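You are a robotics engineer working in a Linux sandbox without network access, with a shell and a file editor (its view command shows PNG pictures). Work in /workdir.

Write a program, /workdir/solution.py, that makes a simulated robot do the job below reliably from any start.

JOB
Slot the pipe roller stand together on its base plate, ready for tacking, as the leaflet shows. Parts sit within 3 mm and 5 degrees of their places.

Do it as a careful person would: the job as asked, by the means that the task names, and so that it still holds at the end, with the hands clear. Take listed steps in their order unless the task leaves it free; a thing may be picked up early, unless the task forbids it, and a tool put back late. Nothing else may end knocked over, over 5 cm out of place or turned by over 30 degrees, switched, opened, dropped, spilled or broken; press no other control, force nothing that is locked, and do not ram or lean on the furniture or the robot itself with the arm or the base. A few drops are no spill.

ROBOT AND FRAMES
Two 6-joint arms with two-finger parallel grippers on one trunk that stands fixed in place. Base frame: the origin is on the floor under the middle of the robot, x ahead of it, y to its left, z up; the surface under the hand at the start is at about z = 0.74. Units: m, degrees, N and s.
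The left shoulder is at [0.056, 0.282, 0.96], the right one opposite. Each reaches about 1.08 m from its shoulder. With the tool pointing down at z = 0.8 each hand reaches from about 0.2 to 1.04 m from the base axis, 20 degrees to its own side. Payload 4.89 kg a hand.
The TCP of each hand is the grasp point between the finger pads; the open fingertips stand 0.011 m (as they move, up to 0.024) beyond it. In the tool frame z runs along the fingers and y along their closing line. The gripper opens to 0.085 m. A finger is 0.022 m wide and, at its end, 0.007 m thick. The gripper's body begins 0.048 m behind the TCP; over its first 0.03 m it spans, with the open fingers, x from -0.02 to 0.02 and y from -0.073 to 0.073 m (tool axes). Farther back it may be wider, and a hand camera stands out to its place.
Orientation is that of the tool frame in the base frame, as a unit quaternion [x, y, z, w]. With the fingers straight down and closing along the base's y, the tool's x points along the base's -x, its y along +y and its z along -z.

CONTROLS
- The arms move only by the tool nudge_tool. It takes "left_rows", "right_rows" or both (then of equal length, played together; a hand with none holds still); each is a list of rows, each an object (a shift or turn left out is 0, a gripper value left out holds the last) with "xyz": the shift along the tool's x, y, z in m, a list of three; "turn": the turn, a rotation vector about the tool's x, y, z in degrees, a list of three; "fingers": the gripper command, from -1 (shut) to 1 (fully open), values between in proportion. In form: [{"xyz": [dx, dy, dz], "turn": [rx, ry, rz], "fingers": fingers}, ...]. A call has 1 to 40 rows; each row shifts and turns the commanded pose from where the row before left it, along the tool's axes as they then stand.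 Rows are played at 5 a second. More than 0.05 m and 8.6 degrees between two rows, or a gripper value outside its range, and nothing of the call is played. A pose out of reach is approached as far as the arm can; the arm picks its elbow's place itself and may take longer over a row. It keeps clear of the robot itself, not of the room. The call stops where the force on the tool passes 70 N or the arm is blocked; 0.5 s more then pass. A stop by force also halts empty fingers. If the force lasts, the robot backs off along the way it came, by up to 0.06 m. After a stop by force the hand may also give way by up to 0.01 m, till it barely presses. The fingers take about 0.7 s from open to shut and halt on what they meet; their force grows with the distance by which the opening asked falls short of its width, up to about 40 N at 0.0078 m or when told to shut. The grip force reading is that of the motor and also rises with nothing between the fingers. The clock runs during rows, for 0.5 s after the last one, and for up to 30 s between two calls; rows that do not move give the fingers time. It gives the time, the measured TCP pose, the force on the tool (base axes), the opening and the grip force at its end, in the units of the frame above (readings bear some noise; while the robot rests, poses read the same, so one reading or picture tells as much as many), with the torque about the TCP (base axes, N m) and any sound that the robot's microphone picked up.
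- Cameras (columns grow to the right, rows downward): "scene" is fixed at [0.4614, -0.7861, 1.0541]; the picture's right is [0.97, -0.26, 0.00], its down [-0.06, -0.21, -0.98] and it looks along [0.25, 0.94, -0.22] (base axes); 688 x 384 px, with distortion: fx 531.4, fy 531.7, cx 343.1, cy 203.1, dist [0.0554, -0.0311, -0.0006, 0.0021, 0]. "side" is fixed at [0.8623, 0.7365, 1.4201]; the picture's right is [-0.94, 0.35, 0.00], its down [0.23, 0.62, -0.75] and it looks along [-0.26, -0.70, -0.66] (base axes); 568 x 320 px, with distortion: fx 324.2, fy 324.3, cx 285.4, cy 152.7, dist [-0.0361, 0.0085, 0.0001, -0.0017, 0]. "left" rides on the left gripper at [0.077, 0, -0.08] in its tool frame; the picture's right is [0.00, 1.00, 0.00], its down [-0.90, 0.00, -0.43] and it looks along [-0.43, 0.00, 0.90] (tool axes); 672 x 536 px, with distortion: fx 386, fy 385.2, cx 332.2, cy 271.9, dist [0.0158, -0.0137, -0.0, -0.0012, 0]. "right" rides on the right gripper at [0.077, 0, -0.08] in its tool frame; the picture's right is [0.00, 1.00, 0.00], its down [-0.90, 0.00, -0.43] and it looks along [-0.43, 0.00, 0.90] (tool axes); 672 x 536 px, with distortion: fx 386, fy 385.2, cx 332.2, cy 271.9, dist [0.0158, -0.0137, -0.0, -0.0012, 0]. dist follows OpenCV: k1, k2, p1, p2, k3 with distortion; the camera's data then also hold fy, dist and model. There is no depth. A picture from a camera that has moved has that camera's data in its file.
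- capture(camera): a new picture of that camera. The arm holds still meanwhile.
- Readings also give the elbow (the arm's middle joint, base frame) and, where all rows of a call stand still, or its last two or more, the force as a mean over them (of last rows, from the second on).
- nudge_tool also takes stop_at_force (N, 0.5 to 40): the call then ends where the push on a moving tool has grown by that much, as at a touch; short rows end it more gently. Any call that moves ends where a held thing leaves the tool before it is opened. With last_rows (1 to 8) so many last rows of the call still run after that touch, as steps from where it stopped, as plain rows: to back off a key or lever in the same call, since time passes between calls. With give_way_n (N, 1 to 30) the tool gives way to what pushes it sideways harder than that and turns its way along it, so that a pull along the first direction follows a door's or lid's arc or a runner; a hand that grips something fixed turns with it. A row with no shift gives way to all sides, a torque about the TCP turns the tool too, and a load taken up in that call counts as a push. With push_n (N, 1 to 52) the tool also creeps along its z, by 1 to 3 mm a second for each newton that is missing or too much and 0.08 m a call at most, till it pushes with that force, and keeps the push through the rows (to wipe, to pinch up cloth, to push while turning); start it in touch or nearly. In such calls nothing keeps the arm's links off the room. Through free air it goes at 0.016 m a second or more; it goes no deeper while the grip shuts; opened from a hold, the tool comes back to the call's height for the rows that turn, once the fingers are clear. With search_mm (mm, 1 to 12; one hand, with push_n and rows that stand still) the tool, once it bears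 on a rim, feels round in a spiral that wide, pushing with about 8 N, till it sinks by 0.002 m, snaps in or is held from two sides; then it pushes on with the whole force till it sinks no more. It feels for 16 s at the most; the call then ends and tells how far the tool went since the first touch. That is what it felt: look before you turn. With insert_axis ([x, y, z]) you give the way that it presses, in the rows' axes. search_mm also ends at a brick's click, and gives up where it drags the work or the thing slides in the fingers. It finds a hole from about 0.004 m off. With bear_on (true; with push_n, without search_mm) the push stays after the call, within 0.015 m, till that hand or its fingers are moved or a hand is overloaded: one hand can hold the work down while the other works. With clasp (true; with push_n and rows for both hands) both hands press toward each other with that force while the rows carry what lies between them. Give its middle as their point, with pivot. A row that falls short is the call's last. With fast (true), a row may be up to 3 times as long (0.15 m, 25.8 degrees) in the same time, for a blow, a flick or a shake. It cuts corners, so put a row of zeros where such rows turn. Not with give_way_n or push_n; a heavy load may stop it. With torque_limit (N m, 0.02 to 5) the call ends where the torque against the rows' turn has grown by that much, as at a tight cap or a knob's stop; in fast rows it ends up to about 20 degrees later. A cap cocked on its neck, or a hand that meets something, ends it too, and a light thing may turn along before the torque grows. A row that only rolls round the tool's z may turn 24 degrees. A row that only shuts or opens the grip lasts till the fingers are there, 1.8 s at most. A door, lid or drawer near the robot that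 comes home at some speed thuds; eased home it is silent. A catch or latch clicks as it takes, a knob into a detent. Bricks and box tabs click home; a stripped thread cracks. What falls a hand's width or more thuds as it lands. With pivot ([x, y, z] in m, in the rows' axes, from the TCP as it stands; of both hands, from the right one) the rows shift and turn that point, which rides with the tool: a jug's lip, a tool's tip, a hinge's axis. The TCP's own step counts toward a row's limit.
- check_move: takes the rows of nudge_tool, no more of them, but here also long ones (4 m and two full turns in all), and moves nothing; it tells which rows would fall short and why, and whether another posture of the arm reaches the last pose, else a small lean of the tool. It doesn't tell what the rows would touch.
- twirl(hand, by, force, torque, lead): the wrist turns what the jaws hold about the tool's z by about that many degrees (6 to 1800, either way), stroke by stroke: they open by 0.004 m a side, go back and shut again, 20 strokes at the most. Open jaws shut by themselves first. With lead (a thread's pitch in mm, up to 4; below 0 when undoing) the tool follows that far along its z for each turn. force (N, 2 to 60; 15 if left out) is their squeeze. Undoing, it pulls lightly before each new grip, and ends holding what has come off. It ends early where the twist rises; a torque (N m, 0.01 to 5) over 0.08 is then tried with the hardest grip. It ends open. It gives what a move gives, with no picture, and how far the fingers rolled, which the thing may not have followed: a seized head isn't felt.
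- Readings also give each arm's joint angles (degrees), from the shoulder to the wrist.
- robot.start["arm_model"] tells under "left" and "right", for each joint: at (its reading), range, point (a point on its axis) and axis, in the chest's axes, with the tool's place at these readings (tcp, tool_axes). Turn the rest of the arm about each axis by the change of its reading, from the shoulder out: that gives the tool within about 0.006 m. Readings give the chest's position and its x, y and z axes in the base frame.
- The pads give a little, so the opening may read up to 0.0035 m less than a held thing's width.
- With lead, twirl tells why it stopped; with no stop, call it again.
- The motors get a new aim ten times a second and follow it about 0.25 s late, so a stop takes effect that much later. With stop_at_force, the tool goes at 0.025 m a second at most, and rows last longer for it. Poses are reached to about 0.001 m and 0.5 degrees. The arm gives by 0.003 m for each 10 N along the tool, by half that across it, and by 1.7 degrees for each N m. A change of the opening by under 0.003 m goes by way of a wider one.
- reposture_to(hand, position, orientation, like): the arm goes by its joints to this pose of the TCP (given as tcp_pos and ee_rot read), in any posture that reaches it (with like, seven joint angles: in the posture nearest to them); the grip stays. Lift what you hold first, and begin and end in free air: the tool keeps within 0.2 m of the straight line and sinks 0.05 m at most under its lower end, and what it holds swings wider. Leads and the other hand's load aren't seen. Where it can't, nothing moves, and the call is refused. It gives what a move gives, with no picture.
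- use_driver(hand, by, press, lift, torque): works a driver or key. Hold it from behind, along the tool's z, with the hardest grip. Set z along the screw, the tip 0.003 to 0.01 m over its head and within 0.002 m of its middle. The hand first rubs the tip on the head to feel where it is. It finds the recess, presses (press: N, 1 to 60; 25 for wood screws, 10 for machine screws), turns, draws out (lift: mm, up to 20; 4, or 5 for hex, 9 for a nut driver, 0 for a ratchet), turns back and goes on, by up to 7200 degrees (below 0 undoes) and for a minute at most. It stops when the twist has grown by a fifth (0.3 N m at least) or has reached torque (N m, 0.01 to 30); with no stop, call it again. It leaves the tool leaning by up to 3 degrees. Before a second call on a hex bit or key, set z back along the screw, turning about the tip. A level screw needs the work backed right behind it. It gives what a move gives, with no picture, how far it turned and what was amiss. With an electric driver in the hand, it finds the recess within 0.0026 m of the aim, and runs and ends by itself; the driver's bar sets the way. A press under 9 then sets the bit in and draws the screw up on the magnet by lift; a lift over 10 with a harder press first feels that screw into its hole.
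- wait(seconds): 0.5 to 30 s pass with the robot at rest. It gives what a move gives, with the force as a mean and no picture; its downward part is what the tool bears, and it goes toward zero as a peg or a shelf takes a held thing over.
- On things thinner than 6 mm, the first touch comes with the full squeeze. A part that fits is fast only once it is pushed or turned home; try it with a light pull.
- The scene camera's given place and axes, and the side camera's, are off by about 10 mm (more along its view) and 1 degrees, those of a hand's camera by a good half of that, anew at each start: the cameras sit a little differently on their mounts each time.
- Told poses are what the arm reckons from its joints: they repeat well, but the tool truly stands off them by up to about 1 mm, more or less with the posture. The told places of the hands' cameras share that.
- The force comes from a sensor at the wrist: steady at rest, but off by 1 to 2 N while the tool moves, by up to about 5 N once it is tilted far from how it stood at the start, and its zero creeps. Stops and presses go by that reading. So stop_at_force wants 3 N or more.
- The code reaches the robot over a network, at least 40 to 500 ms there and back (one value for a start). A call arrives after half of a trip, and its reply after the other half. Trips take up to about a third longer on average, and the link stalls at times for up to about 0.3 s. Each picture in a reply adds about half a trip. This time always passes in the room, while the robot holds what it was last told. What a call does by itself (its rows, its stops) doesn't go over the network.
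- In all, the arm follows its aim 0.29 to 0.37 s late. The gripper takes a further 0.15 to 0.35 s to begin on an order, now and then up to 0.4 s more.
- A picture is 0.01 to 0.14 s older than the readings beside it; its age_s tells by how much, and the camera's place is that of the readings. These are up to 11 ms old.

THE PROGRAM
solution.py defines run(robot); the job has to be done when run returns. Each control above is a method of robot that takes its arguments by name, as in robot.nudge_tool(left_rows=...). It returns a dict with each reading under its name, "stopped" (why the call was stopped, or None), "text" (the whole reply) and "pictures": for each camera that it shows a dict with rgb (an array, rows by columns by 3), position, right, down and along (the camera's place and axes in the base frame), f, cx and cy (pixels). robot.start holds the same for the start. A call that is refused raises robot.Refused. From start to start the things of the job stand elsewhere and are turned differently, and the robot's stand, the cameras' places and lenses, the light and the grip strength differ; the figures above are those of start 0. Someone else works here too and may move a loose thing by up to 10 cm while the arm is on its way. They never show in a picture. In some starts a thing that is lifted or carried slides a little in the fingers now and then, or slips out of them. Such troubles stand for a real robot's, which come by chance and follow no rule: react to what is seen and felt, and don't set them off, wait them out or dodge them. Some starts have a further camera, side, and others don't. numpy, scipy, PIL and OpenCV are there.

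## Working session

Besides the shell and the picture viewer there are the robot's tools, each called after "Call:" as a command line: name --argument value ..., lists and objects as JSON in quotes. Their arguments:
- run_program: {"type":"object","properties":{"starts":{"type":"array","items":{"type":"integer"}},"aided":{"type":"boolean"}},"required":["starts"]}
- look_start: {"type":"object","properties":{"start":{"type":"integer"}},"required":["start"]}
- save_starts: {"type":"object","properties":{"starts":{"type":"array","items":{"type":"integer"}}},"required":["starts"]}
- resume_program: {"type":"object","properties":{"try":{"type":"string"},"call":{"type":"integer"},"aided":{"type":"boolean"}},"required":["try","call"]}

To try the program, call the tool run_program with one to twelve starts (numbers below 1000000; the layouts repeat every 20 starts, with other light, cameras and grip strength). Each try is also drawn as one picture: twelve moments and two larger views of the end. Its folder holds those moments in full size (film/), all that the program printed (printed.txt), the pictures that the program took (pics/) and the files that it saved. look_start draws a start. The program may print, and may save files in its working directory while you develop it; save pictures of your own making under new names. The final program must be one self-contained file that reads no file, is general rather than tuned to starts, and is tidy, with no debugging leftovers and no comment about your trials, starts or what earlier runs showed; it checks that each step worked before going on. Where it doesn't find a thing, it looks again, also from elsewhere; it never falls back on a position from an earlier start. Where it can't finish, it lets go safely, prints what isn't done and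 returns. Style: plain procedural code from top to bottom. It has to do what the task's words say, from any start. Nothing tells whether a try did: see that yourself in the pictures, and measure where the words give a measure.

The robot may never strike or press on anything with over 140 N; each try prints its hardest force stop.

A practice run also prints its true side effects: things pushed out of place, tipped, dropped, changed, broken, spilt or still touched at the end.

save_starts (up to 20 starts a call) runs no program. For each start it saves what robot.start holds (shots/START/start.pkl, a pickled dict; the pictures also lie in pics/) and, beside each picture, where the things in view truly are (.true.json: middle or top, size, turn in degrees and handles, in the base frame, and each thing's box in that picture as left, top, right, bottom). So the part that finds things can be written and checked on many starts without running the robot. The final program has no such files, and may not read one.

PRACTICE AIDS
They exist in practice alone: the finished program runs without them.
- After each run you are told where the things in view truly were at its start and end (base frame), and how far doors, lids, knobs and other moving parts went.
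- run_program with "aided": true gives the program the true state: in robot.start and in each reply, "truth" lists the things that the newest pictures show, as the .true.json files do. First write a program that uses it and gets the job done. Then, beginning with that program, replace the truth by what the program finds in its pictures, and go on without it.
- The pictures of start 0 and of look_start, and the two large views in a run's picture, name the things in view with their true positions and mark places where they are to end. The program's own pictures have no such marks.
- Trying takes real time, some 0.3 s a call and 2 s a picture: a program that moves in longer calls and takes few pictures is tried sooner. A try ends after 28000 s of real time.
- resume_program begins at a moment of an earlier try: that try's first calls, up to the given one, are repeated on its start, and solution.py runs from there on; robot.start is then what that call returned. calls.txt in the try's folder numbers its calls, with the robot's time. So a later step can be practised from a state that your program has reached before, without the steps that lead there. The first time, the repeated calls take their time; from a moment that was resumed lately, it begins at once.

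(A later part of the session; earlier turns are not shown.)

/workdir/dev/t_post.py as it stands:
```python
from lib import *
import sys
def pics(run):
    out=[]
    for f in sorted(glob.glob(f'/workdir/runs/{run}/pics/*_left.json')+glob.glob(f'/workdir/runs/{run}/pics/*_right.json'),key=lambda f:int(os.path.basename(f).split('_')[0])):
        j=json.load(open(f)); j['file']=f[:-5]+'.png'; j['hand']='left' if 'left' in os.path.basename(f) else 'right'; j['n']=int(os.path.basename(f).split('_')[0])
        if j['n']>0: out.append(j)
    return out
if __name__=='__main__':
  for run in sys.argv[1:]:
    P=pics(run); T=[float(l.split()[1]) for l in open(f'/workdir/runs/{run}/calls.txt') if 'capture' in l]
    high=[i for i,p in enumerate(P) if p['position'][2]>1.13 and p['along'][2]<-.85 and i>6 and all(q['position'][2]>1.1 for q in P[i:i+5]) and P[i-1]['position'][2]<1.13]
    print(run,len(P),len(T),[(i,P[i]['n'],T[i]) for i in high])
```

Call:
run_program --starts '[1012,1013,1014,1015,1016,1017,1018,1019,1020,1021,1022,1023]' --aided false

```text
start 1012: the program ran to its end; ended at 1133 s after 490 calls; force stops 0; side effects: none; picture: runs/023_start1012/film.png
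truly, at the start (base frame, m): slotted base plate middle [0.579, 0.19, 0.744], turned 101.0 degrees; cross web middle [0.576, 0.45, 0.775], turned -90.0 degrees; cross web middle [0.618, 0.45, 0.775], turned -90.0 degrees; cross web middle [0.66, 0.45, 0.775], turned -90.0 degrees; notched side cheek middle [0.702, 0.45, 0.787], turned -90.0 degrees; notched side cheek middle [0.744, 0.45, 0.787], turned -90.0 degrees; orange roller middle [0.72, -0.099, 0.777], turned -90.0 degrees; loop handle middle [0.605, -0.075, 0.779], turned -90.0 degrees; orange roller middle [0.72, -0.209, 0.777], turned -90.0 degrees; loop handle middle [0.605, -0.13, 0.779], turned -90.0 degrees; coppered weld nut middle [0.665, -0.294, 0.747], turned -65.0 degrees; coppered weld nut middle [0.589, -0.3, 0.747], turned 69.0 degrees; coppered weld nut middle [0.742, 0.008, 0.747], turned 151.0 degrees; coppered weld nut middle [0.696, -0.008, 0.747], turned 111.0 degrees; roller stand leaflet middle [0.974, 0.237, 0.873], turned -85.0 degrees
truly, at the end (base frame, m): slotted base plate middle [0.579, 0.19, 0.744], turned 101.0 degrees; cross web middle [0.564, 0.269, 0.766], turned -170.0 degrees; cross web middle [0.579, 0.19, 0.766], turned -169.0 degrees; cross web middle [0.594, 0.112, 0.766], turned -169.0 degrees; notched side cheek middle [0.551, 0.185, 0.778], turned 101.0 degrees; notched side cheek middle [0.606, 0.196, 0.778], turned -79.0 degrees; orange roller middle [0.588, 0.144, 0.803], turned -79.0 degrees; loop handle middle [0.601, 0.07, 0.775], turned -79.0 degrees; orange roller middle [0.569, 0.238, 0.803], turned -79.0 degrees; loop handle middle [0.557, 0.31, 0.775], turned -80.0 degrees; coppered weld nut middle [0.659, 0.081, 0.751], turned -139.0 degrees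; coppered weld nut middle [0.498, 0.299, 0.751], turned 101.0 degrees; coppered weld nut middle [0.614, 0.321, 0.751], turned 161.0 degrees; coppered weld nut middle [0.543, 0.059, 0.751], turned 101.0 degrees

start 1013: the program ran to its end; ended at 979 s after 402 calls; force stops 0; side effects: none; picture: runs/023_start1013/film.png
truly, at the start (base frame, m): slotted base plate middle [0.746, 0.036, 0.744], turned -102.0 degrees; cross web middle [0.676, 0.35, 0.775], turned -90.0 degrees; cross web middle [0.718, 0.35, 0.775], turned -90.0 degrees; cross web middle [0.76, 0.35, 0.775], turned -90.0 degrees; notched side cheek middle [0.802, 0.35, 0.787], turned -90.0 degrees; notched side cheek middle [0.844, 0.35, 0.787], turned -90.0 degrees; orange roller middle [0.82, -0.199, 0.777], turned -90.0 degrees; loop handle middle [0.705, -0.175, 0.779], turned -90.0 degrees; orange roller middle [0.82, -0.309, 0.777], turned -90.0 degrees; loop handle middle [0.705, -0.23, 0.779], turned -90.0 degrees; coppered weld nut middle [0.761, -0.013, 0.755], turned 92.0 degrees; coppered weld nut middle [0.772, -0.08, 0.755], turned 109.0 degrees; coppered weld nut middle [0.579, 0.005, 0.747], turned 45.0 degrees; coppered weld nut middle [0.569, -0.064, 0.747], turned 125.0 degrees
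truly, at the end (base frame, m): slotted base plate middle [0.746, 0.036, 0.744], turned -102.0 degrees; cross web middle [0.763, 0.115, 0.766], turned -12.0 degrees; cross web middle [0.73, -0.042, 0.766], turned -12.0 degrees; cross web middle [0.746, 0.037, 0.766], turned -12.0 degrees; notched side cheek middle [0.719, 0.042, 0.778], turned 78.0 degrees; notched side cheek middle [0.774, 0.031, 0.778], turned 78.0 degrees; orange roller middle [0.756, 0.084, 0.803], turned -102.0 degrees; loop handle middle [0.772, 0.156, 0.775], turned -102.0 degrees; orange roller middle [0.737, -0.01, 0.803], turned -102.0 degrees; loop handle middle [0.722, -0.083, 0.775], turned -102.0 degrees; coppered weld nut middle [0.664, -0.071, 0.751], turned 79.0 degrees; coppered weld nut middle [0.779, -0.095, 0.751], turned 78.0 degrees; coppered weld nut middle [0.829, 0.144, 0.751], turned 18.0 degrees; coppered weld nut middle [0.714, 0.168, 0.751], turned 138.0 degrees

start 1014: the program ran to its end; ended at 1088 s after 439 calls; force stops 0; side effects: none; picture: runs/023_start1014/film.png
truly, at the start (base frame, m): slotted base plate middle [0.751, 0.007, 0.744], turned -92.0 degrees; cross web middle [0.626, 0.3, 0.775], turned -90.0 degrees; cross web middle [0.668, 0.3, 0.775], turned -90.0 degrees; cross web middle [0.71, 0.3, 0.775], turned -90.0 degrees; notched side cheek middle [0.752, 0.3, 0.787], turned -90.0 degrees; notched side cheek middle [0.794, 0.3, 0.787], turned -90.0 degrees; orange roller middle [0.77, -0.249, 0.777], turned -90.0 degrees; loop handle middle [0.655, -0.225, 0.779], turned -90.0 degrees; orange roller middle [0.77, -0.359, 0.777], turned -90.0 degrees; loop handle middle [0.655, -0.28, 0.779], turned -90.0 degrees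; coppered weld nut middle [0.657, 0.012, 0.749], turned 174.0 degrees; coppered weld nut middle [0.548, -0.359, 0.747], turned 22.0 degrees; coppered weld nut middle [0.851, -0.192, 0.747], turned 1.0 degrees; coppered weld nut middle [0.811, -0.135, 0.755], turned 144.0 degrees
truly, at the end (base frame, m): slotted base plate middle [0.751, 0.007, 0.744], turned -92.0 degrees; cross web middle [0.754, 0.087, 0.766], turned -2.0 degrees; cross web middle [0.751, 0.007, 0.766], turned 178.0 degrees; cross web middle [0.748, -0.073, 0.766], turned 178.0 degrees; notched side cheek middle [0.723, 0.008, 0.778], turned 88.0 degrees; notched side cheek middle [0.779, 0.006, 0.778], turned 88.0 degrees; orange roller middle [0.753, 0.055, 0.803], turned -92.0 degrees; loop handle middle [0.747, -0.115, 0.775], turned -92.0 degrees; orange roller middle [0.75, -0.041, 0.803], turned -92.0 degrees; loop handle middle [0.756, 0.129, 0.775], turned -93.0 degrees; coppered weld nut middle [0.815, 0.126, 0.751], turned -152.0 degrees; coppered weld nut middle [0.805, -0.118, 0.751], turned 28.0 degrees; coppered weld nut middle [0.688, -0.113, 0.751], turned 28.0 degrees; coppered weld nut middle [0.697, 0.131, 0.751], turned 148.0 degrees

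start 1015: the program ran to its end; ended at 1233 s after 484 calls; force stops 0; side effects: none; picture: runs/023_start1015/film.png
truly, at the start (base frame, m): slotted base plate middle [0.721, 0.159, 0.744], turned -10.0 degrees; cross web middle [0.676, 0.45, 0.775], turned -90.0 degrees; cross web middle [0.718, 0.45, 0.775], turned -90.0 degrees; cross web middle [0.76, 0.45, 0.775], turned -90.0 degrees; notched side cheek middle [0.802, 0.45, 0.787], turned -90.0 degrees; notched side cheek middle [0.844, 0.45, 0.787], turned -90.0 degrees; orange roller middle [0.82, -0.099, 0.777], turned -90.0 degrees; loop handle middle [0.705, -0.075, 0.779], turned -90.0 degrees; orange roller middle [0.82, -0.209, 0.777], turned -90.0 degrees; loop handle middle [0.705, -0.13, 0.779], turned -90.0 degrees; coppered weld nut middle [0.586, -0.072, 0.747], turned 137.0 degrees; coppered weld nut middle [0.74, 0.19, 0.755], turned 82.0 degrees; coppered weld nut middle [0.558, -0.23, 0.747], turned 96.0 degrees; coppered weld nut middle [0.605, -0.154, 0.747], turned -14.0 degrees
truly, at the end (base frame, m): slotted base plate middle [0.718, 0.158, 0.744], turned -9.0 degrees; cross web middle [0.639, 0.172, 0.767], turned 81.0 degrees; cross web middle [0.718, 0.159, 0.767], turned 81.0 degrees; cross web middle [0.797, 0.146, 0.766], turned 81.0 degrees; notched side cheek middle [0.722, 0.186, 0.778], turned -9.0 degrees; notched side cheek middle [0.713, 0.131, 0.778], turned -9.0 degrees; orange roller middle [0.67, 0.166, 0.803], turned -9.0 degrees; loop handle middle [0.838, 0.139, 0.775], turned -9.0 degrees; orange roller middle [0.765, 0.15, 0.803], turned -9.0 degrees; loop handle middle [0.597, 0.178, 0.775], turned -9.0 degrees; coppered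 weld nut middle [0.847, 0.197, 0.751], turned 171.0 degrees; coppered weld nut middle [0.607, 0.236, 0.751], turned 111.0 degrees; coppered weld nut middle [0.588, 0.12, 0.751], turned 111.0 degrees; coppered weld nut middle [0.829, 0.081, 0.751], turned -9.0 degrees

start 1016: the program ran to its end; ended at 964 s after 399 calls; force stops 0; side effects: none; picture: runs/023_start1016/film.png
truly, at the start (base frame, m): slotted base plate middle [0.608, 0.021, 0.744], turned -109.0 degrees; cross web middle [0.576, 0.3, 0.775], turned -90.0 degrees; cross web middle [0.618, 0.3, 0.775], turned -90.0 degrees; cross web middle [0.66, 0.3, 0.775], turned -90.0 degrees; notched side cheek middle [0.702, 0.3, 0.787], turned -90.0 degrees; notched side cheek middle [0.744, 0.3, 0.787], turned -90.0 degrees; orange roller middle [0.72, -0.249, 0.777], turned -90.0 degrees; loop handle middle [0.605, -0.225, 0.779], turned -90.0 degrees; orange roller middle [0.72, -0.359, 0.777], turned -90.0 degrees; loop handle middle [0.605, -0.28, 0.779], turned -90.0 degrees; coppered weld nut middle [0.528, -0.025, 0.755], turned -39.0 degrees; coppered weld nut middle [0.651, -0.487, 0.747], turned -132.0 degrees; coppered weld nut middle [0.52, -0.467, 0.747], turned -84.0 degrees; coppered weld nut middle [0.494, -0.221, 0.747], turned 150.0 degrees; roller stand leaflet middle [0.961, 0.042, 0.873], turned -94.0 degrees
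truly, at the end (base frame, m): slotted base plate middle [0.608, 0.021, 0.744], turned -109.0 degrees; cross web middle [0.634, 0.097, 0.766], turned 161.0 degrees; cross web middle [0.608, 0.021, 0.766], turned 161.0 degrees; cross web middle [0.582, -0.055, 0.766], turned 161.0 degrees; notched side cheek middle [0.581, 0.03, 0.778], turned -109.0 degrees; notched side cheek middle [0.634, 0.012, 0.778], turned -109.0 degrees; orange roller middle [0.593, -0.024, 0.803], turned -109.0 degrees; loop handle middle [0.648, 0.136, 0.775], turned -109.0 degrees; orange roller middle [0.624, 0.067, 0.803], turned -109.0 degrees; loop handle middle [0.568, -0.094, 0.775], turned -109.0 degrees; coppered weld nut middle [0.623, -0.114, 0.751], turned -49.0 degrees; coppered weld nut middle [0.512, -0.075, 0.751], turned -168.0 degrees; coppered weld nut middle [0.592, 0.155, 0.751], turned -110.0 degrees; coppered weld nut middle [0.703, 0.116, 0.751], turned 131.0 degrees

start 1017: the program ran to its end; ended at 1130 s after 460 calls; force stops 0; side effects: none; picture: runs/023_start1017/film.png
truly, at the start (base frame, m): slotted base plate middle [0.676, -0.01, 0.744], turned -72.0 degrees; cross web middle [0.626, 0.3, 0.775], turned -90.0 degrees; cross web middle [0.668, 0.3, 0.775], turned -90.0 degrees; cross web middle [0.71, 0.3, 0.775], turned -90.0 degrees; notched side cheek middle [0.752, 0.3, 0.787], turned -90.0 degrees; notched side cheek middle [0.794, 0.3, 0.787], turned -90.0 degrees; orange roller middle [0.77, -0.249, 0.777], turned -90.0 degrees; loop handle middle [0.655, -0.225, 0.779], turned -90.0 degrees; orange roller middle [0.77, -0.359, 0.777], turned -90.0 degrees; loop handle middle [0.655, -0.28, 0.779], turned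 -90.0 degrees; coppered weld nut middle [0.63, -0.084, 0.755], turned -163.0 degrees; coppered weld nut middle [0.741, -0.018, 0.755], turned 4.0 degrees; coppered weld nut middle [0.764, -0.451, 0.747], turned -12.0 degrees; coppered weld nut middle [0.846, -0.142, 0.747], turned 145.0 degrees
truly, at the end (base frame, m): slotted base plate middle [0.674, -0.01, 0.744], turned -71.0 degrees; cross web middle [0.647, 0.066, 0.766], turned 19.0 degrees; cross web middle [0.7, -0.085, 0.766], turned 19.0 degrees; cross web middle [0.674, -0.01, 0.766], turned -161.0 degrees; notched side cheek middle [0.7, 0.0, 0.779], turned -71.0 degrees; notched side cheek middle [0.647, -0.019, 0.779], turned -71.0 degrees; orange roller middle [0.69, -0.054, 0.803], turned -71.0 degrees; loop handle middle [0.714, -0.125, 0.775], turned -71.0 degrees; orange roller middle [0.658, 0.036, 0.803], turned -71.0 degrees; loop handle middle [0.634, 0.105, 0.775], turned -71.0 degrees; coppered weld nut middle [0.577, 0.086, 0.751], turned -131.0 degrees; coppered weld nut middle [0.69, 0.125, 0.751], turned 49.0 degrees; coppered weld nut middle [0.658, -0.144, 0.751], turned -11.0 degrees; coppered weld nut middle [0.769, -0.105, 0.751], turned 169.0 degrees

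start 1018: the program ran to its end; ended at 1063 s after 429 calls; force stops 0; side effects: none; picture: runs/023_start1018/film.png
truly, at the start (base frame, m): slotted base plate middle [0.658, 0.027, 0.744], turned -87.0 degrees; cross web middle [0.626, 0.3, 0.775], turned -90.0 degrees; cross web middle [0.668, 0.3, 0.775], turned -90.0 degrees; cross web middle [0.71, 0.3, 0.775], turned -90.0 degrees; notched side cheek middle [0.752, 0.3, 0.787], turned -90.0 degrees; notched side cheek middle [0.794, 0.3, 0.787], turned -90.0 degrees; orange roller middle [0.77, -0.249, 0.777], turned -90.0 degrees; loop handle middle [0.655, -0.225, 0.779], turned -90.0 degrees; orange roller middle [0.77, -0.359, 0.777], turned -90.0 degrees; loop handle middle [0.655, -0.28, 0.779], turned -90.0 degrees; coppered weld nut middle [0.819, -0.121, 0.747], turned 161.0 degrees; coppered weld nut middle [0.821, -0.517, 0.747], turned -78.0 degrees; coppered weld nut middle [0.858, -0.41, 0.747], turned 32.0 degrees; coppered weld nut middle [0.532, -0.187, 0.747], turned 72.0 degrees; roller stand leaflet middle [1.005, -0.062, 0.873], turned -76.0 degrees
truly, at the end (base frame, m): slotted base plate middle [0.657, 0.027, 0.744], turned -87.0 degrees; cross web middle [0.657, 0.027, 0.766], turned 3.0 degrees; cross web middle [0.652, 0.107, 0.766], turned 3.0 degrees; cross web middle [0.661, -0.053, 0.766], turned -177.0 degrees; notched side cheek middle [0.685, 0.029, 0.778], turned -87.0 degrees; notched side cheek middle [0.629, 0.026, 0.778], turned -87.0 degrees; orange roller middle [0.654, 0.076, 0.803], turned -87.0 degrees; loop handle middle [0.664, -0.095, 0.775], turned -87.0 degrees; orange roller middle [0.659, -0.02, 0.803], turned -87.0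 degrees; loop handle middle [0.65, 0.149, 0.775], turned -87.0 degrees; coppered weld nut middle [0.591, 0.146, 0.751], turned 153.0 degrees; coppered weld nut middle [0.722, -0.091, 0.751], turned -87.0 degrees; coppered weld nut middle [0.604, -0.098, 0.751], turned 33.0 degrees; coppered weld nut middle [0.708, 0.152, 0.751], turned 93.0 degrees

start 1019: the program ran to its end; ended at 1812 s after 605 calls; force stops 0; side effects: none; picture: runs/023_start1019/film.png
truly, at the start (base frame, m): slotted base plate middle [0.776, 0.18, 0.744], turned -2.0 degrees; cross web middle [0.726, 0.35, 0.775], turned -90.0 degrees; cross web middle [0.768, 0.35, 0.775], turned -90.0 degrees; cross web middle [0.81, 0.35, 0.775], turned -90.0 degrees; notched side cheek middle [0.852, 0.35, 0.787], turned -90.0 degrees; notched side cheek middle [0.894, 0.35, 0.787], turned -90.0 degrees; orange roller middle [0.87, -0.199, 0.777], turned -90.0 degrees; loop handle middle [0.755, -0.175, 0.779], turned -90.0 degrees; orange roller middle [0.87, -0.309, 0.777], turned -90.0 degrees; loop handle middle [0.755, -0.23, 0.779], turned -90.0 degrees; coppered weld nut middle [0.638, -0.313, 0.747], turned 84.0 degrees; coppered weld nut middle [0.754, -0.114, 0.747], turned 69.0 degrees; coppered weld nut middle [0.933, -0.11, 0.747], turned 147.0 degrees; coppered weld nut middle [1.035, -0.195, 0.747], turned 54.0 degrees
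truly, at the end (base frame, m): slotted base plate middle [0.775, 0.18, 0.744], turned -3.0 degrees; cross web middle [0.695, 0.184, 0.766], turned -93.0 degrees; cross web middle [0.775, 0.18, 0.766], turned -93.0 degrees; cross web middle [0.855, 0.177, 0.766], turned -93.0 degrees; notched side cheek middle [0.777, 0.208, 0.779], turned 177.0 degrees; notched side cheek middle [0.774, 0.152, 0.778], turned 177.0 degrees; orange roller middle [0.823, 0.178, 0.803], turned -4.0 degrees; loop handle middle [0.897, 0.175, 0.775], turned 178.0 degrees; orange roller middle [0.727, 0.182, 0.803], turned -3.0 degrees; loop handle middle [0.654, 0.186, 0.775], turned -3.0 degrees; coppered weld nut middle [0.894, 0.116, 0.751], turned 118.0 degrees; coppered weld nut middle [0.651, 0.127, 0.751], turned 177.0 degrees; coppered weld nut middle [0.9, 0.233, 0.751], turned 57.0 degrees; coppered weld nut middle [0.656, 0.245, 0.751], turned 59.0 degrees

start 1020: the program ran to its end; ended at 1182 s after 503 calls; force stops 0; side effects: none; picture: runs/023_start1020/film.png
truly, at the start (base frame, m): slotted base plate middle [0.669, 0.126, 0.744], turned 17.0 degrees; cross web middle [0.626, 0.35, 0.775], turned -90.0 degrees; cross web middle [0.668, 0.35, 0.775], turned -90.0 degrees; cross web middle [0.71, 0.35, 0.775], turned -90.0 degrees; notched side cheek middle [0.752, 0.35, 0.787], turned -90.0 degrees; notched side cheek middle [0.794, 0.35, 0.787], turned -90.0 degrees; orange roller middle [0.77, -0.199, 0.777], turned -90.0 degrees; loop handle middle [0.655, -0.175, 0.779], turned -90.0 degrees; orange roller middle [0.77, -0.309, 0.777], turned -90.0 degrees; loop handle middle [0.655, -0.23, 0.779], turned -90.0 degrees; coppered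 weld nut middle [0.757, -0.073, 0.747], turned -86.0 degrees; coppered weld nut middle [0.674, -0.023, 0.747], turned -108.0 degrees; coppered weld nut middle [0.584, -0.056, 0.747], turned 146.0 degrees; coppered weld nut middle [0.551, -0.16, 0.747], turned -69.0 degrees; ear defenders middle [1.06, 0.53, 0.781], turned -100.0 degrees; roller stand leaflet middle [0.987, 0.095, 0.873], turned -88.0 degrees
truly, at the end (base frame, m): slotted base plate middle [0.668, 0.126, 0.744], turned 17.0 degrees; cross web middle [0.592, 0.102, 0.766], turned 107.0 degrees; cross web middle [0.668, 0.126, 0.766], turned 107.0 degrees; cross web middle [0.744, 0.15, 0.766], turned 107.0 degrees; notched side cheek middle [0.659, 0.152, 0.778], turned -163.0 degrees; notched side cheek middle [0.676, 0.099, 0.778], turned -163.0 degrees; orange roller middle [0.714, 0.141, 0.803], turned -163.0 degrees; loop handle middle [0.785, 0.162, 0.775], turned -163.0 degrees; orange roller middle [0.622, 0.112, 0.803], turned -163.0 degrees; loop handle middle [0.552, 0.089, 0.775], turned -163.0 degrees; coppered weld nut middle [0.534, 0.146, 0.751], turned -103.0 degrees; coppered weld nut middle [0.569, 0.033, 0.751], turned -103.0 degrees; coppered weld nut middle [0.802, 0.106, 0.751], turned 137.0 degrees; coppered weld nut middle [0.767, 0.218, 0.751], turned 137.0 degrees

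start 1021: the program ran to its end; ended at 1078 s after 424 calls; force stops 0; side effects: none; picture: runs/023_start1021/film.png
truly, at the start (base frame, m): slotted base plate middle [0.804, 0.062, 0.744], turned 20.0 degrees; cross web middle [0.726, 0.35, 0.775], turned -90.0 degrees; cross web middle [0.768, 0.35, 0.775], turned -90.0 degrees; cross web middle [0.81, 0.35, 0.775], turned -90.0 degrees; notched side cheek middle [0.852, 0.35, 0.787], turned -90.0 degrees; notched side cheek middle [0.894, 0.35, 0.787], turned -90.0 degrees; orange roller middle [0.87, -0.199, 0.777], turned -90.0 degrees; loop handle middle [0.755, -0.175, 0.779], turned -90.0 degrees; orange roller middle [0.87, -0.309, 0.777], turned -90.0 degrees; loop handle middle [0.755, -0.23, 0.779], turned -90.0 degrees; coppered weld nut middle [0.932, -0.091, 0.747], turned -68.0 degrees; coppered weld nut middle [0.653, -0.373, 0.747], turned -37.0 degrees; coppered weld nut middle [0.825, -0.448, 0.747], turned 171.0 degrees; coppered weld nut middle [0.911, -0.378, 0.747], turned -150.0 degrees
truly, at the end (base frame, m): slotted base plate middle [0.804, 0.062, 0.744], turned 20.0 degrees; cross web middle [0.729, 0.036, 0.766], turned -71.0 degrees; cross web middle [0.88, 0.089, 0.766], turned -70.0 degrees; cross web middle [0.804, 0.062, 0.766], turned -70.0 degrees; notched side cheek middle [0.814, 0.036, 0.778], turned 19.0 degrees; notched side cheek middle [0.795, 0.089, 0.778], turned -161.0 degrees; orange roller middle [0.759, 0.047, 0.803], turned -160.0 degrees; loop handle middle [0.919, 0.103, 0.775], turned -161.0 degrees; orange roller middle [0.85, 0.079, 0.803], turned -160.0 degrees; loop handle middle [0.69, 0.022, 0.775], turned -161.0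 degrees; coppered weld nut middle [0.939, 0.048, 0.751], turned -40.0 degrees; coppered weld nut middle [0.709, -0.034, 0.751], turned -40.0 degrees; coppered weld nut middle [0.67, 0.077, 0.751], turned 139.0 degrees; coppered weld nut middle [0.9, 0.159, 0.751], turned -40.0 degrees

start 1022: the program ran to its end; ended at 994 s after 404 calls; force stops 0; side effects: none; picture: runs/023_start1022/film.png
truly, at the start (base frame, m): slotted base plate middle [0.779, 0.103, 0.744], turned -71.0 degrees; cross web middle [0.676, 0.4, 0.775], turned -90.0 degrees; cross web middle [0.718, 0.4, 0.775], turned -90.0 degrees; cross web middle [0.76, 0.4, 0.775], turned -90.0 degrees; notched side cheek middle [0.802, 0.4, 0.787], turned -90.0 degrees; notched side cheek middle [0.844, 0.4, 0.787], turned -90.0 degrees; orange roller middle [0.82, -0.149, 0.777], turned -90.0 degrees; loop handle middle [0.705, -0.125, 0.779], turned -90.0 degrees; orange roller middle [0.82, -0.259, 0.777], turned -90.0 degrees; loop handle middle [0.705, -0.18, 0.779], turned -90.0 degrees; coppered weld nut middle [0.809, 0.04, 0.755], turned -14.0 degrees; coppered weld nut middle [0.61, -0.284, 0.747], turned -132.0 degrees; coppered weld nut middle [0.938, -0.135, 0.747], turned -83.0 degrees; coppered weld nut middle [0.759, -0.051, 0.755], turned -33.0 degrees
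truly, at the end (base frame, m): slotted base plate middle [0.779, 0.103, 0.744], turned -71.0 degrees; cross web middle [0.753, 0.179, 0.766], turned -161.0 degrees; cross web middle [0.779, 0.103, 0.766], turned -161.0 degrees; cross web middle [0.805, 0.027, 0.766], turned -161.0 degrees; notched side cheek middle [0.805, 0.112, 0.778], turned 109.0 degrees; notched side cheek middle [0.752, 0.094, 0.778], turned 109.0 degrees; orange roller middle [0.793, 0.058, 0.803], turned -71.0 degrees; loop handle middle [0.739, 0.218, 0.775], turned -71.0 degrees; orange roller middle [0.762, 0.148, 0.803], turned -71.0 degrees; loop handle middle [0.819, -0.013, 0.775], turned -71.0 degrees; coppered weld nut middle [0.762, -0.032, 0.751], turned -11.0 degrees; coppered weld nut middle [0.795, 0.237, 0.751], turned -71.0 degrees; coppered weld nut middle [0.874, 0.007, 0.751], turned -70.0 degrees; coppered weld nut middle [0.684, 0.199, 0.751], turned -11.0 degrees

start 1023: the program ran to its end; ended at 1072 s after 401 calls; force stops 0; side effects: none; picture: runs/023_start1023/film.png
truly, at the start (base frame, m): slotted base plate middle [0.701, 0.067, 0.744], turned -98.0 degrees; cross web middle [0.676, 0.35, 0.775], turned -90.0 degrees; cross web middle [0.718, 0.35, 0.775], turned -90.0 degrees; cross web middle [0.76, 0.35, 0.775], turned -90.0 degrees; notched side cheek middle [0.802, 0.35, 0.787], turned -90.0 degrees; notched side cheek middle [0.844, 0.35, 0.787], turned -90.0 degrees; orange roller middle [0.82, -0.199, 0.777], turned -90.0 degrees; loop handle middle [0.705, -0.175, 0.779], turned -90.0 degrees; orange roller middle [0.82, -0.309, 0.777], turned -90.0 degrees; loop handle middle [0.705, -0.23, 0.779], turned -90.0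 degrees; coppered weld nut middle [0.556, -0.269, 0.747], turned 131.0 degrees; coppered weld nut middle [0.812, -0.446, 0.747], turned 138.0 degrees; coppered weld nut middle [0.83, -0.128, 0.747], turned -31.0 degrees; coppered weld nut middle [0.898, -0.281, 0.747], turned -153.0 degrees
truly, at the end (base frame, m): slotted base plate middle [0.701, 0.066, 0.744], turned -98.0 degrees; cross web middle [0.701, 0.066, 0.766], turned -8.0 degrees; cross web middle [0.689, -0.013, 0.766], turned -8.0 degrees; cross web middle [0.713, 0.146, 0.766], turned -8.0 degrees; notched side cheek middle [0.673, 0.071, 0.778], turned 82.0 degrees; notched side cheek middle [0.729, 0.062, 0.778], turned 82.0 degrees; orange roller middle [0.693, 0.02, 0.803], turned -98.0 degrees; loop handle middle [0.719, 0.187, 0.775], turned -98.0 degrees; orange roller middle [0.708, 0.114, 0.803], turned -98.0 degrees; loop handle middle [0.684, -0.054, 0.775], turned -98.0 degrees; coppered weld nut middle [0.777, 0.178, 0.751], turned 142.0 degrees; coppered weld nut middle [0.625, -0.046, 0.751], turned 142.0 degrees; coppered weld nut middle [0.66, 0.195, 0.751], turned 21.0 degrees; coppered weld nut middle [0.742, -0.063, 0.751], turned -159.0 degrees
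```

```bash
cd /workdir; ls runs/023_start1012; for r in runs/023_*; do echo "== $r: printed: $(wc -c < $r/printed.txt)"; cat $r/printed.txt; done; cd dev; python t_post.py $(cd ../runs; ls -d 023_*); ls
```

```text
calls.txt
film
film.png
pics
printed.txt
solution.py
== runs/023_start1012: printed: 0
== runs/023_start1013: printed: 0
== runs/023_start1014: printed: 0
== runs/023_start1015: printed: 0
== runs/023_start1016: printed: 0
== runs/023_start1017: printed: 0
== runs/023_start1018: printed: 0
== runs/023_start1019: printed: 0
== runs/023_start1020: printed: 0
== runs/023_start1021: printed: 0
== runs/023_start1022: printed: 0
== runs/023_start1023: printed: 0
023_start1012 130 130 [(48, 211, 423.7), (62, 269, 542.1), (65, 277, 556.5), (68, 284, 575.2), (71, 292, 589.5), (74, 299, 604.4)]
023_start1013 101 101 []
023_start1014 111 111 [(95, 440, 961.0)]
023_start1015 123 123 [(38, 153, 307.2), (52, 214, 428.0)]
023_start1016 101 101 []
023_start1017 115 115 [(74, 341, 730.0)]
023_start1018 110 110 [(48, 201, 415.6)]
023_start1019 149 149 [(33, 130, 299.2), (48, 196, 454.5), (69, 304, 770.8), (84, 366, 939.8)]
023_start1020 126 126 [(33, 124, 245.6), (52, 210, 418.3)]
023_start1021 104 104 []
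023_start1022 101 101 []
023_start1023 101 101 []
base.py
build.sh
cases.py
geo.py
hook_drop.py
hook_drop2.py
hook_edge.py
hook_log.py
hook_spin.py
hook_truth.py
lib.py
mont.py
p1_shapes.py
p2_see.py
p3_arm.py
p4_find.py
p5_plan.py
p6_job.py
t1.py
t2.py
t3.py
t4.py
t_base.py
t_cal.py
t_cal2.py
t_cand.py
t_dim.py
t_dim2.py
t_fall.py
t_flat.py
t_handle.py
t_held2.py
t_hold.py
t_nut.py
t_plan.py
t_post.py
t_push.py
t_slide.py
t_still.py
t_up.py
```

```bash
cd /workdir; sed -n 1,140p solution.py
```

```text
"""Slots the pipe roller stand together: nuts, cheeks, webs, rollers, handles."""
from itertools import product

import cv2
import numpy as np
from scipy.fft import fftn, ifftn
from scipy.optimize import least_squares, linear_sum_assignment
from scipy.spatial.transform import Rotation

MM = 0.001


# ---------------------------------------------------------------- poses

def pose(x=0.0, y=0.0, z=0.0, yaw=0.0, pitch=0.0, roll=0.0):
    """A 4 x 4 pose from metres and degrees."""
    T = np.eye(4)
    T[:3, :3] = Rotation.from_euler("ZYX", [yaw, pitch, roll], degrees=True).as_matrix()
    T[:3, 3] = x, y, z
    return T


def from_vector(v):
    """The pose (or stack of poses) of a shift and a rotation vector."""
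    v = np.asarray(v, float)
    T = np.zeros(v.shape[:-1] + (4, 4))
    T[..., :3, :3] = Rotation.from_rotvec(v[..., 3:]).as_matrix()
    T[..., :3, 3] = v[..., :3]
    T[..., 3, 3] = 1
    return T


def to_vector(T):
    return np.r_[T[:3, 3], Rotation.from_matrix(T[:3, :3]).as_rotvec()]


def spread(x, y, z, rx, ry, rz):
    """Uncertainties of a pose, from millimetres and degrees."""
    return np.r_[np.array([x, y, z]) * MM, np.radians([rx, ry, rz])]


def inv(T):
    return np.linalg.inv(T)


def apply(T, points):
    return np.asarray(points) @ T[:3, :3].T + T[:3, 3]


def unit(v):
    return v / np.maximum(np.linalg.norm(v, axis=-1, keepdims=True), 1e-12)


def yaw_of(T):
    return np.degrees(np.arctan2(T[1, 0], T[0, 0]))


def lean_of(T):
    return np.degrees(np.arccos(np.clip(T[2, 2], -1, 1)))


def raised(T, height):
    return pose(z=height) @ T


def gap(A, B):
    """Distance (m) and angle (degrees) between two poses."""
    v = to_vector(inv(A) @ B)
    return np.linalg.norm(v[:3]), np.degrees(np.linalg.norm(v[3:]))


# ---------------------------------------------------------------- the parts' shapes (drawn in mm)

def box(x, y, length, width):
    return np.array([[-1, -1], [1, -1], [1, 1], [-1, 1]]) * [length / 2, width / 2] + [x, y]


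def ring(x, y, diameter, corners=16, turn=0.0):
    a = np.radians(turn) + np.arange(corners) * 2 * np.pi / corners
    return np.c_[np.cos(a), np.sin(a)] * diameter / 2 + [x, y]


def mirrored(half):
    half = np.array(half, float)
    return np.vstack([half, half[::-1] * [-1, 1]])


def prism(outline, low, high, holes=(), frame=np.eye(4), step=2.5):
    """An outline extruded along the frame's z: a raster to block sight lines, and its edges."""
    corner = outline.min(0)
    raster = np.zeros(np.ceil((outline.max(0) - corner) * 4).astype(int)[::-1] + 1, np.uint8)
    solid = {"frame": frame, "raster": raster,
             "low": np.r_[corner, low] * MM, "high": np.r_[outline.max(0), high] * MM}
    points, tangents, outward = [], [], []
    for k, loop in enumerate([outline] + [hole[::-1] for hole in holes]):
        cv2.fillPoly(raster, [np.round((loop - corner) * 4).astype(np.int32)], int(k == 0))
        if step is None:
            return solid
        sides = np.roll(loop, -1, 0) - loop
        for start, side, before in zip(loop, sides, np.roll(sides, 1, 0)):
            length = np.linalg.norm(side)
            count = max(1, round(length / step))
            tangent = np.r_[side / length, 0]
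            normal = np.array([tangent[1], -tangent[0], 0])
            for level, face in ((low, -1), (high, 1)):
                for i in range(count):
                    points.append(np.r_[start + side * (i + 0.5) / count, level])
                    tangents.append(tangent)
                    outward.append(normal + [0, 0, face])
            if unit(before) @ tangent[:2] < 0.87:
                count = max(2, round((high - low) / step))
                for i in range(count):
                    points.append(np.r_[start, low + (high - low) * (i + 0.5) / count])
                    tangents.append([0, 0, 1])
                    outward.append(normal + np.r_[unit(before)[::-1] * [1, -1], 0])
    return dict(solid, points=apply(frame, np.array(points) * MM),
                tangents=np.array(tangents) @ frame[:3, :3].T,
                outward=unit(np.array(outward)) @ frame[:3, :3].T)


def tube(path, diameter, step=2.5, glint=0):
    """A round bar along a path, or the glint that runs this high over a level one. Its outline depends on the eye."""
    path = np.array(path, float)
    points, tangents = [], []
    for a, b in zip(path[:-1], path[1:]):
        count = max(1, round(np.linalg.norm(b - a) / step))
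        points += [a + (b - a) * (i + 0.5) / count for i in range(count)]
        tangents += [unit(b - a)] * count
    return {"axis": np.array(points) * MM, "tangents": np.array(tangents), "radius": diameter / 2 * MM,
            "glint": glint * MM}


UPRIGHT = pose(roll=90)
ENDWISE = pose(pitch=90)
NUT_HOLES = [(x, y) for x in (-122, 122) for y in (-59, 59)]
PLATE_HOLES = ([ring(x, y, 14.4) for x, y in NUT_HOLES]
               + [ring(x, y, 8.8, 12) for x in (-122, 122) for y in (-24, 24)]
               + [box(x, y, 24.7, 5.7) for x in (-48, 48) for y in (-28, 28)]
               + [box(x, y, 5.7, 16.7) for x in (-80, 0, 80) for y in (-54, 54)])
CHEEK = mirrored([(36, 0), (36, -5.6), (37.4, -7), (58.6, -7), (60, -5.6), (60, 0), (95, 0), (95, 41),
```

```bash
mkdir -p /tmp/chk && cd /tmp/chk && cat > ends.txt <<'EOF'
1012 P 0.579 0.19 101|W 0.564 0.269 -170|W 0.579 0.19 -169|W 0.594 0.112 -169|C 0.551 0.185 101|C 0.606 0.196 -79|R 0.588 0.144 -79|H 0.601 0.07 -79|R 0.569 0.238 -79|H 0.557 0.31 -80|N 0.659 0.081 -139|N 0.498 0.299 101|N 0.614 0.321 161|N 0.543 0.059 101
1013 P 0.746 0.036 -102|W 0.763 0.115 -12|W 0.73 -0.042 -12|W 0.746 0.037 -12|C 0.719 0.042 78|C 0.774 0.031 78|R 0.756 0.084 -102|H 0.772 0.156 -102|R 0.737 -0.01 -102|H 0.722 -0.083 -102|N 0.664 -0.071 79|N 0.779 -0.095 78|N 0.829 0.144 18|N 0.714 0.168 138
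1014 P 0.751 0.007 -92|W 0.754 0.087 -2|W 0.751 0.007 178|W 0.748 -0.073 178|C 0.723 0.008 88|C 0.779 0.006 88|R 0.753 0.055 -92|H 0.747 -0.115 -92|R 0.75 -0.041 -92|H 0.756 0.129 -93|N 0.815 0.126 -152|N 0.805 -0.118 28|N 0.688 -0.113 28|N 0.697 0.131 148
1015 P 0.718 0.158 -9|W 0.639 0.172 81|W 0.718 0.159 81|W 0.797 0.146 81|C 0.722 0.186 -9|C 0.713 0.131 -9|R 0.67 0.166 -9|H 0.838 0.139 -9|R 0.765 0.15 -9|H 0.597 0.178 -9|N 0.847 0.197 171|N 0.607 0.236 111|N 0.588 0.12 111|N 0.829 0.081 -9
1016 P 0.608 0.021 -109|W 0.634 0.097 161|W 0.608 0.021 161|W 0.582 -0.055 161|C 0.581 0.03 -109|C 0.634 0.012 -109|R 0.593 -0.024 -109|H 0.648 0.136 -109|R 0.624 0.067 -109|H 0.568 -0.094 -109|N 0.623 -0.114 -49|N 0.512 -0.075 -168|N 0.592 0.155 -110|N 0.703 0.116 131
1017 P 0.674 -0.01 -71|W 0.647 0.066 19|W 0.7 -0.085 19|W 0.674 -0.01 -161|C 0.7 0.0 -71|C 0.647 -0.019 -71|R 0.69 -0.054 -71|H 0.714 -0.125 -71|R 0.658 0.036 -71|H 0.634 0.105 -71|N 0.577 0.086 -131|N 0.69 0.125 49|N 0.658 -0.144 -11|N 0.769 -0.105 169
1018 P 0.657 0.027 -87|W 0.657 0.027 3|W 0.652 0.107 3|W 0.661 -0.053 -177|C 0.685 0.029 -87|C 0.629 0.026 -87|R 0.654 0.076 -87|H 0.664 -0.095 -87|R 0.659 -0.02 -87|H 0.65 0.149 -87|N 0.591 0.146 153|N 0.722 -0.091 -87|N 0.604 -0.098 33|N 0.708 0.152 93
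1019 P 0.775 0.18 -3|W 0.695 0.184 -93|W 0.775 0.18 -93|W 0.855 0.177 -93|C 0.777 0.208 177|C 0.774 0.152 177|R 0.823 0.178 -4|H 0.897 0.175 178|R 0.727 0.182 -3|H 0.654 0.186 -3|N 0.894 0.116 118|N 0.651 0.127 177|N 0.9 0.233 57|N 0.656 0.245 59
1020 P 0.668 0.126 17|W 0.592 0.102 107|W 0.668 0.126 107|W 0.744 0.15 107|C 0.659 0.152 -163|C 0.676 0.099 -163|R 0.714 0.141 -163|H 0.785 0.162 -163|R 0.622 0.112 -163|H 0.552 0.089 -163|N 0.534 0.146 -103|N 0.569 0.033 -103|N 0.802 0.106 137|N 0.767 0.218 137
1021 P 0.804 0.062 20|W 0.729 0.036 -71|W 0.88 0.089 -70|W 0.804 0.062 -70|C 0.814 0.036 19|C 0.795 0.089 -161|R 0.759 0.047 -160|H 0.919 0.103 -161|R 0.85 0.079 -160|H 0.69 0.022 -161|N 0.939 0.048 -40|N 0.709 -0.034 -40|N 0.67 0.077 139|N 0.9 0.159 -40
1022 P 0.779 0.103 -71|W 0.753 0.179 -161|W 0.779 0.103 -161|W 0.805 0.027 -161|C 0.805 0.112 109|C 0.752 0.094 109|R 0.793 0.058 -71|H 0.739 0.218 -71|R 0.762 0.148 -71|H 0.819 -0.013 -71|N 0.762 -0.032 -11|N 0.795 0.237 -71|N 0.874 0.007 -70|N 0.684 0.199 -11
1023 P 0.701 0.066 -98|W 0.701 0.066 -8|W 0.689 -0.013 -8|W 0.713 0.146 -8|C 0.673 0.071 82|C 0.729 0.062 82|R 0.693 0.02 -98|H 0.719 0.187 -98|R 0.708 0.114 -98|H 0.684 -0.054 -98|N 0.777 0.178 142|N 0.625 -0.046 142|N 0.66 0.195 21|N 0.742 -0.063 -159
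EOF
cat > m.py <<'EOF'
import numpy as np
places={'W':([(-80,0),(0,0),(80,0)],90,180),'C':([(0,-28),(0,28)],0,180),'R':([(-48,0),(48,0)],0,180),'H':([(-122,0),(122,0)],0,180),'N':([(x,y) for x in(-122,122) for y in(-59,59)],0,60)}
for l in open('ends.txt'):
    s,rest=l.split(' ',1); it=[x.split() for x in rest.strip().split('|')]
    px,py,pa=map(float,it[0][1:]); a=np.radians(pa); R=np.array([[np.cos(a),np.sin(a)],[-np.sin(a),np.cos(a)]])
    worst={}; used=set()
    for k,x,y,t in it[1:]:
        q=R@(np.array([float(x)-px,float(y)-py]))*1000; P,off,sym=places[k]
        d=np.linalg.norm(np.array(P)-q,axis=1); used.add((k,d.argmin()))
        e=abs((float(t)-pa-off+sym/2)%sym-sym/2)
        w=worst.get(k,(0,0)); worst[k]=(max(w[0],d.min()),max(w[1],e))
    print(s,len(used),' '.join(f'{k}:{v[0]:.1f}mm/{v[1]:.0f}deg' for k,v in worst.items()))
EOF
python m.py
```

```text
1012 13 W:0.6mm/1deg C:0.8mm/0deg R:1.2mm/0deg H:1.3mm/1deg N:1.4mm/0deg
1013 13 W:1.0mm/0deg C:1.0mm/0deg R:1.4mm/0deg H:1.4mm/0deg N:1.1mm/1deg
1014 13 W:0.2mm/0deg C:0.0mm/0deg R:0.7mm/0deg H:0.7mm/1deg N:1.2mm/0deg
1015 13 W:1.5mm/0deg C:0.9mm/0deg R:0.8mm/0deg H:1.0mm/0deg N:1.2mm/0deg
1016 13 W:0.4mm/0deg C:0.5mm/0deg R:0.7mm/0deg H:0.5mm/0deg N:1.3mm/1deg
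1017 13 W:1.0mm/0deg C:1.0mm/0deg R:1.4mm/0deg H:0.5mm/0deg N:1.5mm/0deg
1018 13 W:0.8mm/0deg C:0.5mm/0deg R:1.2mm/0deg H:0.6mm/0deg N:1.5mm/0deg
1019 13 W:1.2mm/0deg C:0.5mm/0deg R:0.5mm/1deg H:1.4mm/1deg N:1.3mm/2deg
1020 13 W:0.8mm/0deg C:1.1mm/0deg R:1.0mm/0deg H:1.5mm/0deg N:1.0mm/0deg
1021 13 W:1.4mm/1deg C:0.9mm/1deg R:1.4mm/0deg H:1.8mm/1deg N:1.5mm/1deg
1022 13 W:0.4mm/0deg C:0.5mm/0deg R:1.7mm/0deg H:0.7mm/0deg N:1.0mm/1deg
1023 13 W:1.2mm/0deg C:1.1mm/0deg R:2.0mm/0deg H:1.0mm/0deg N:0.8mm/1deg
```

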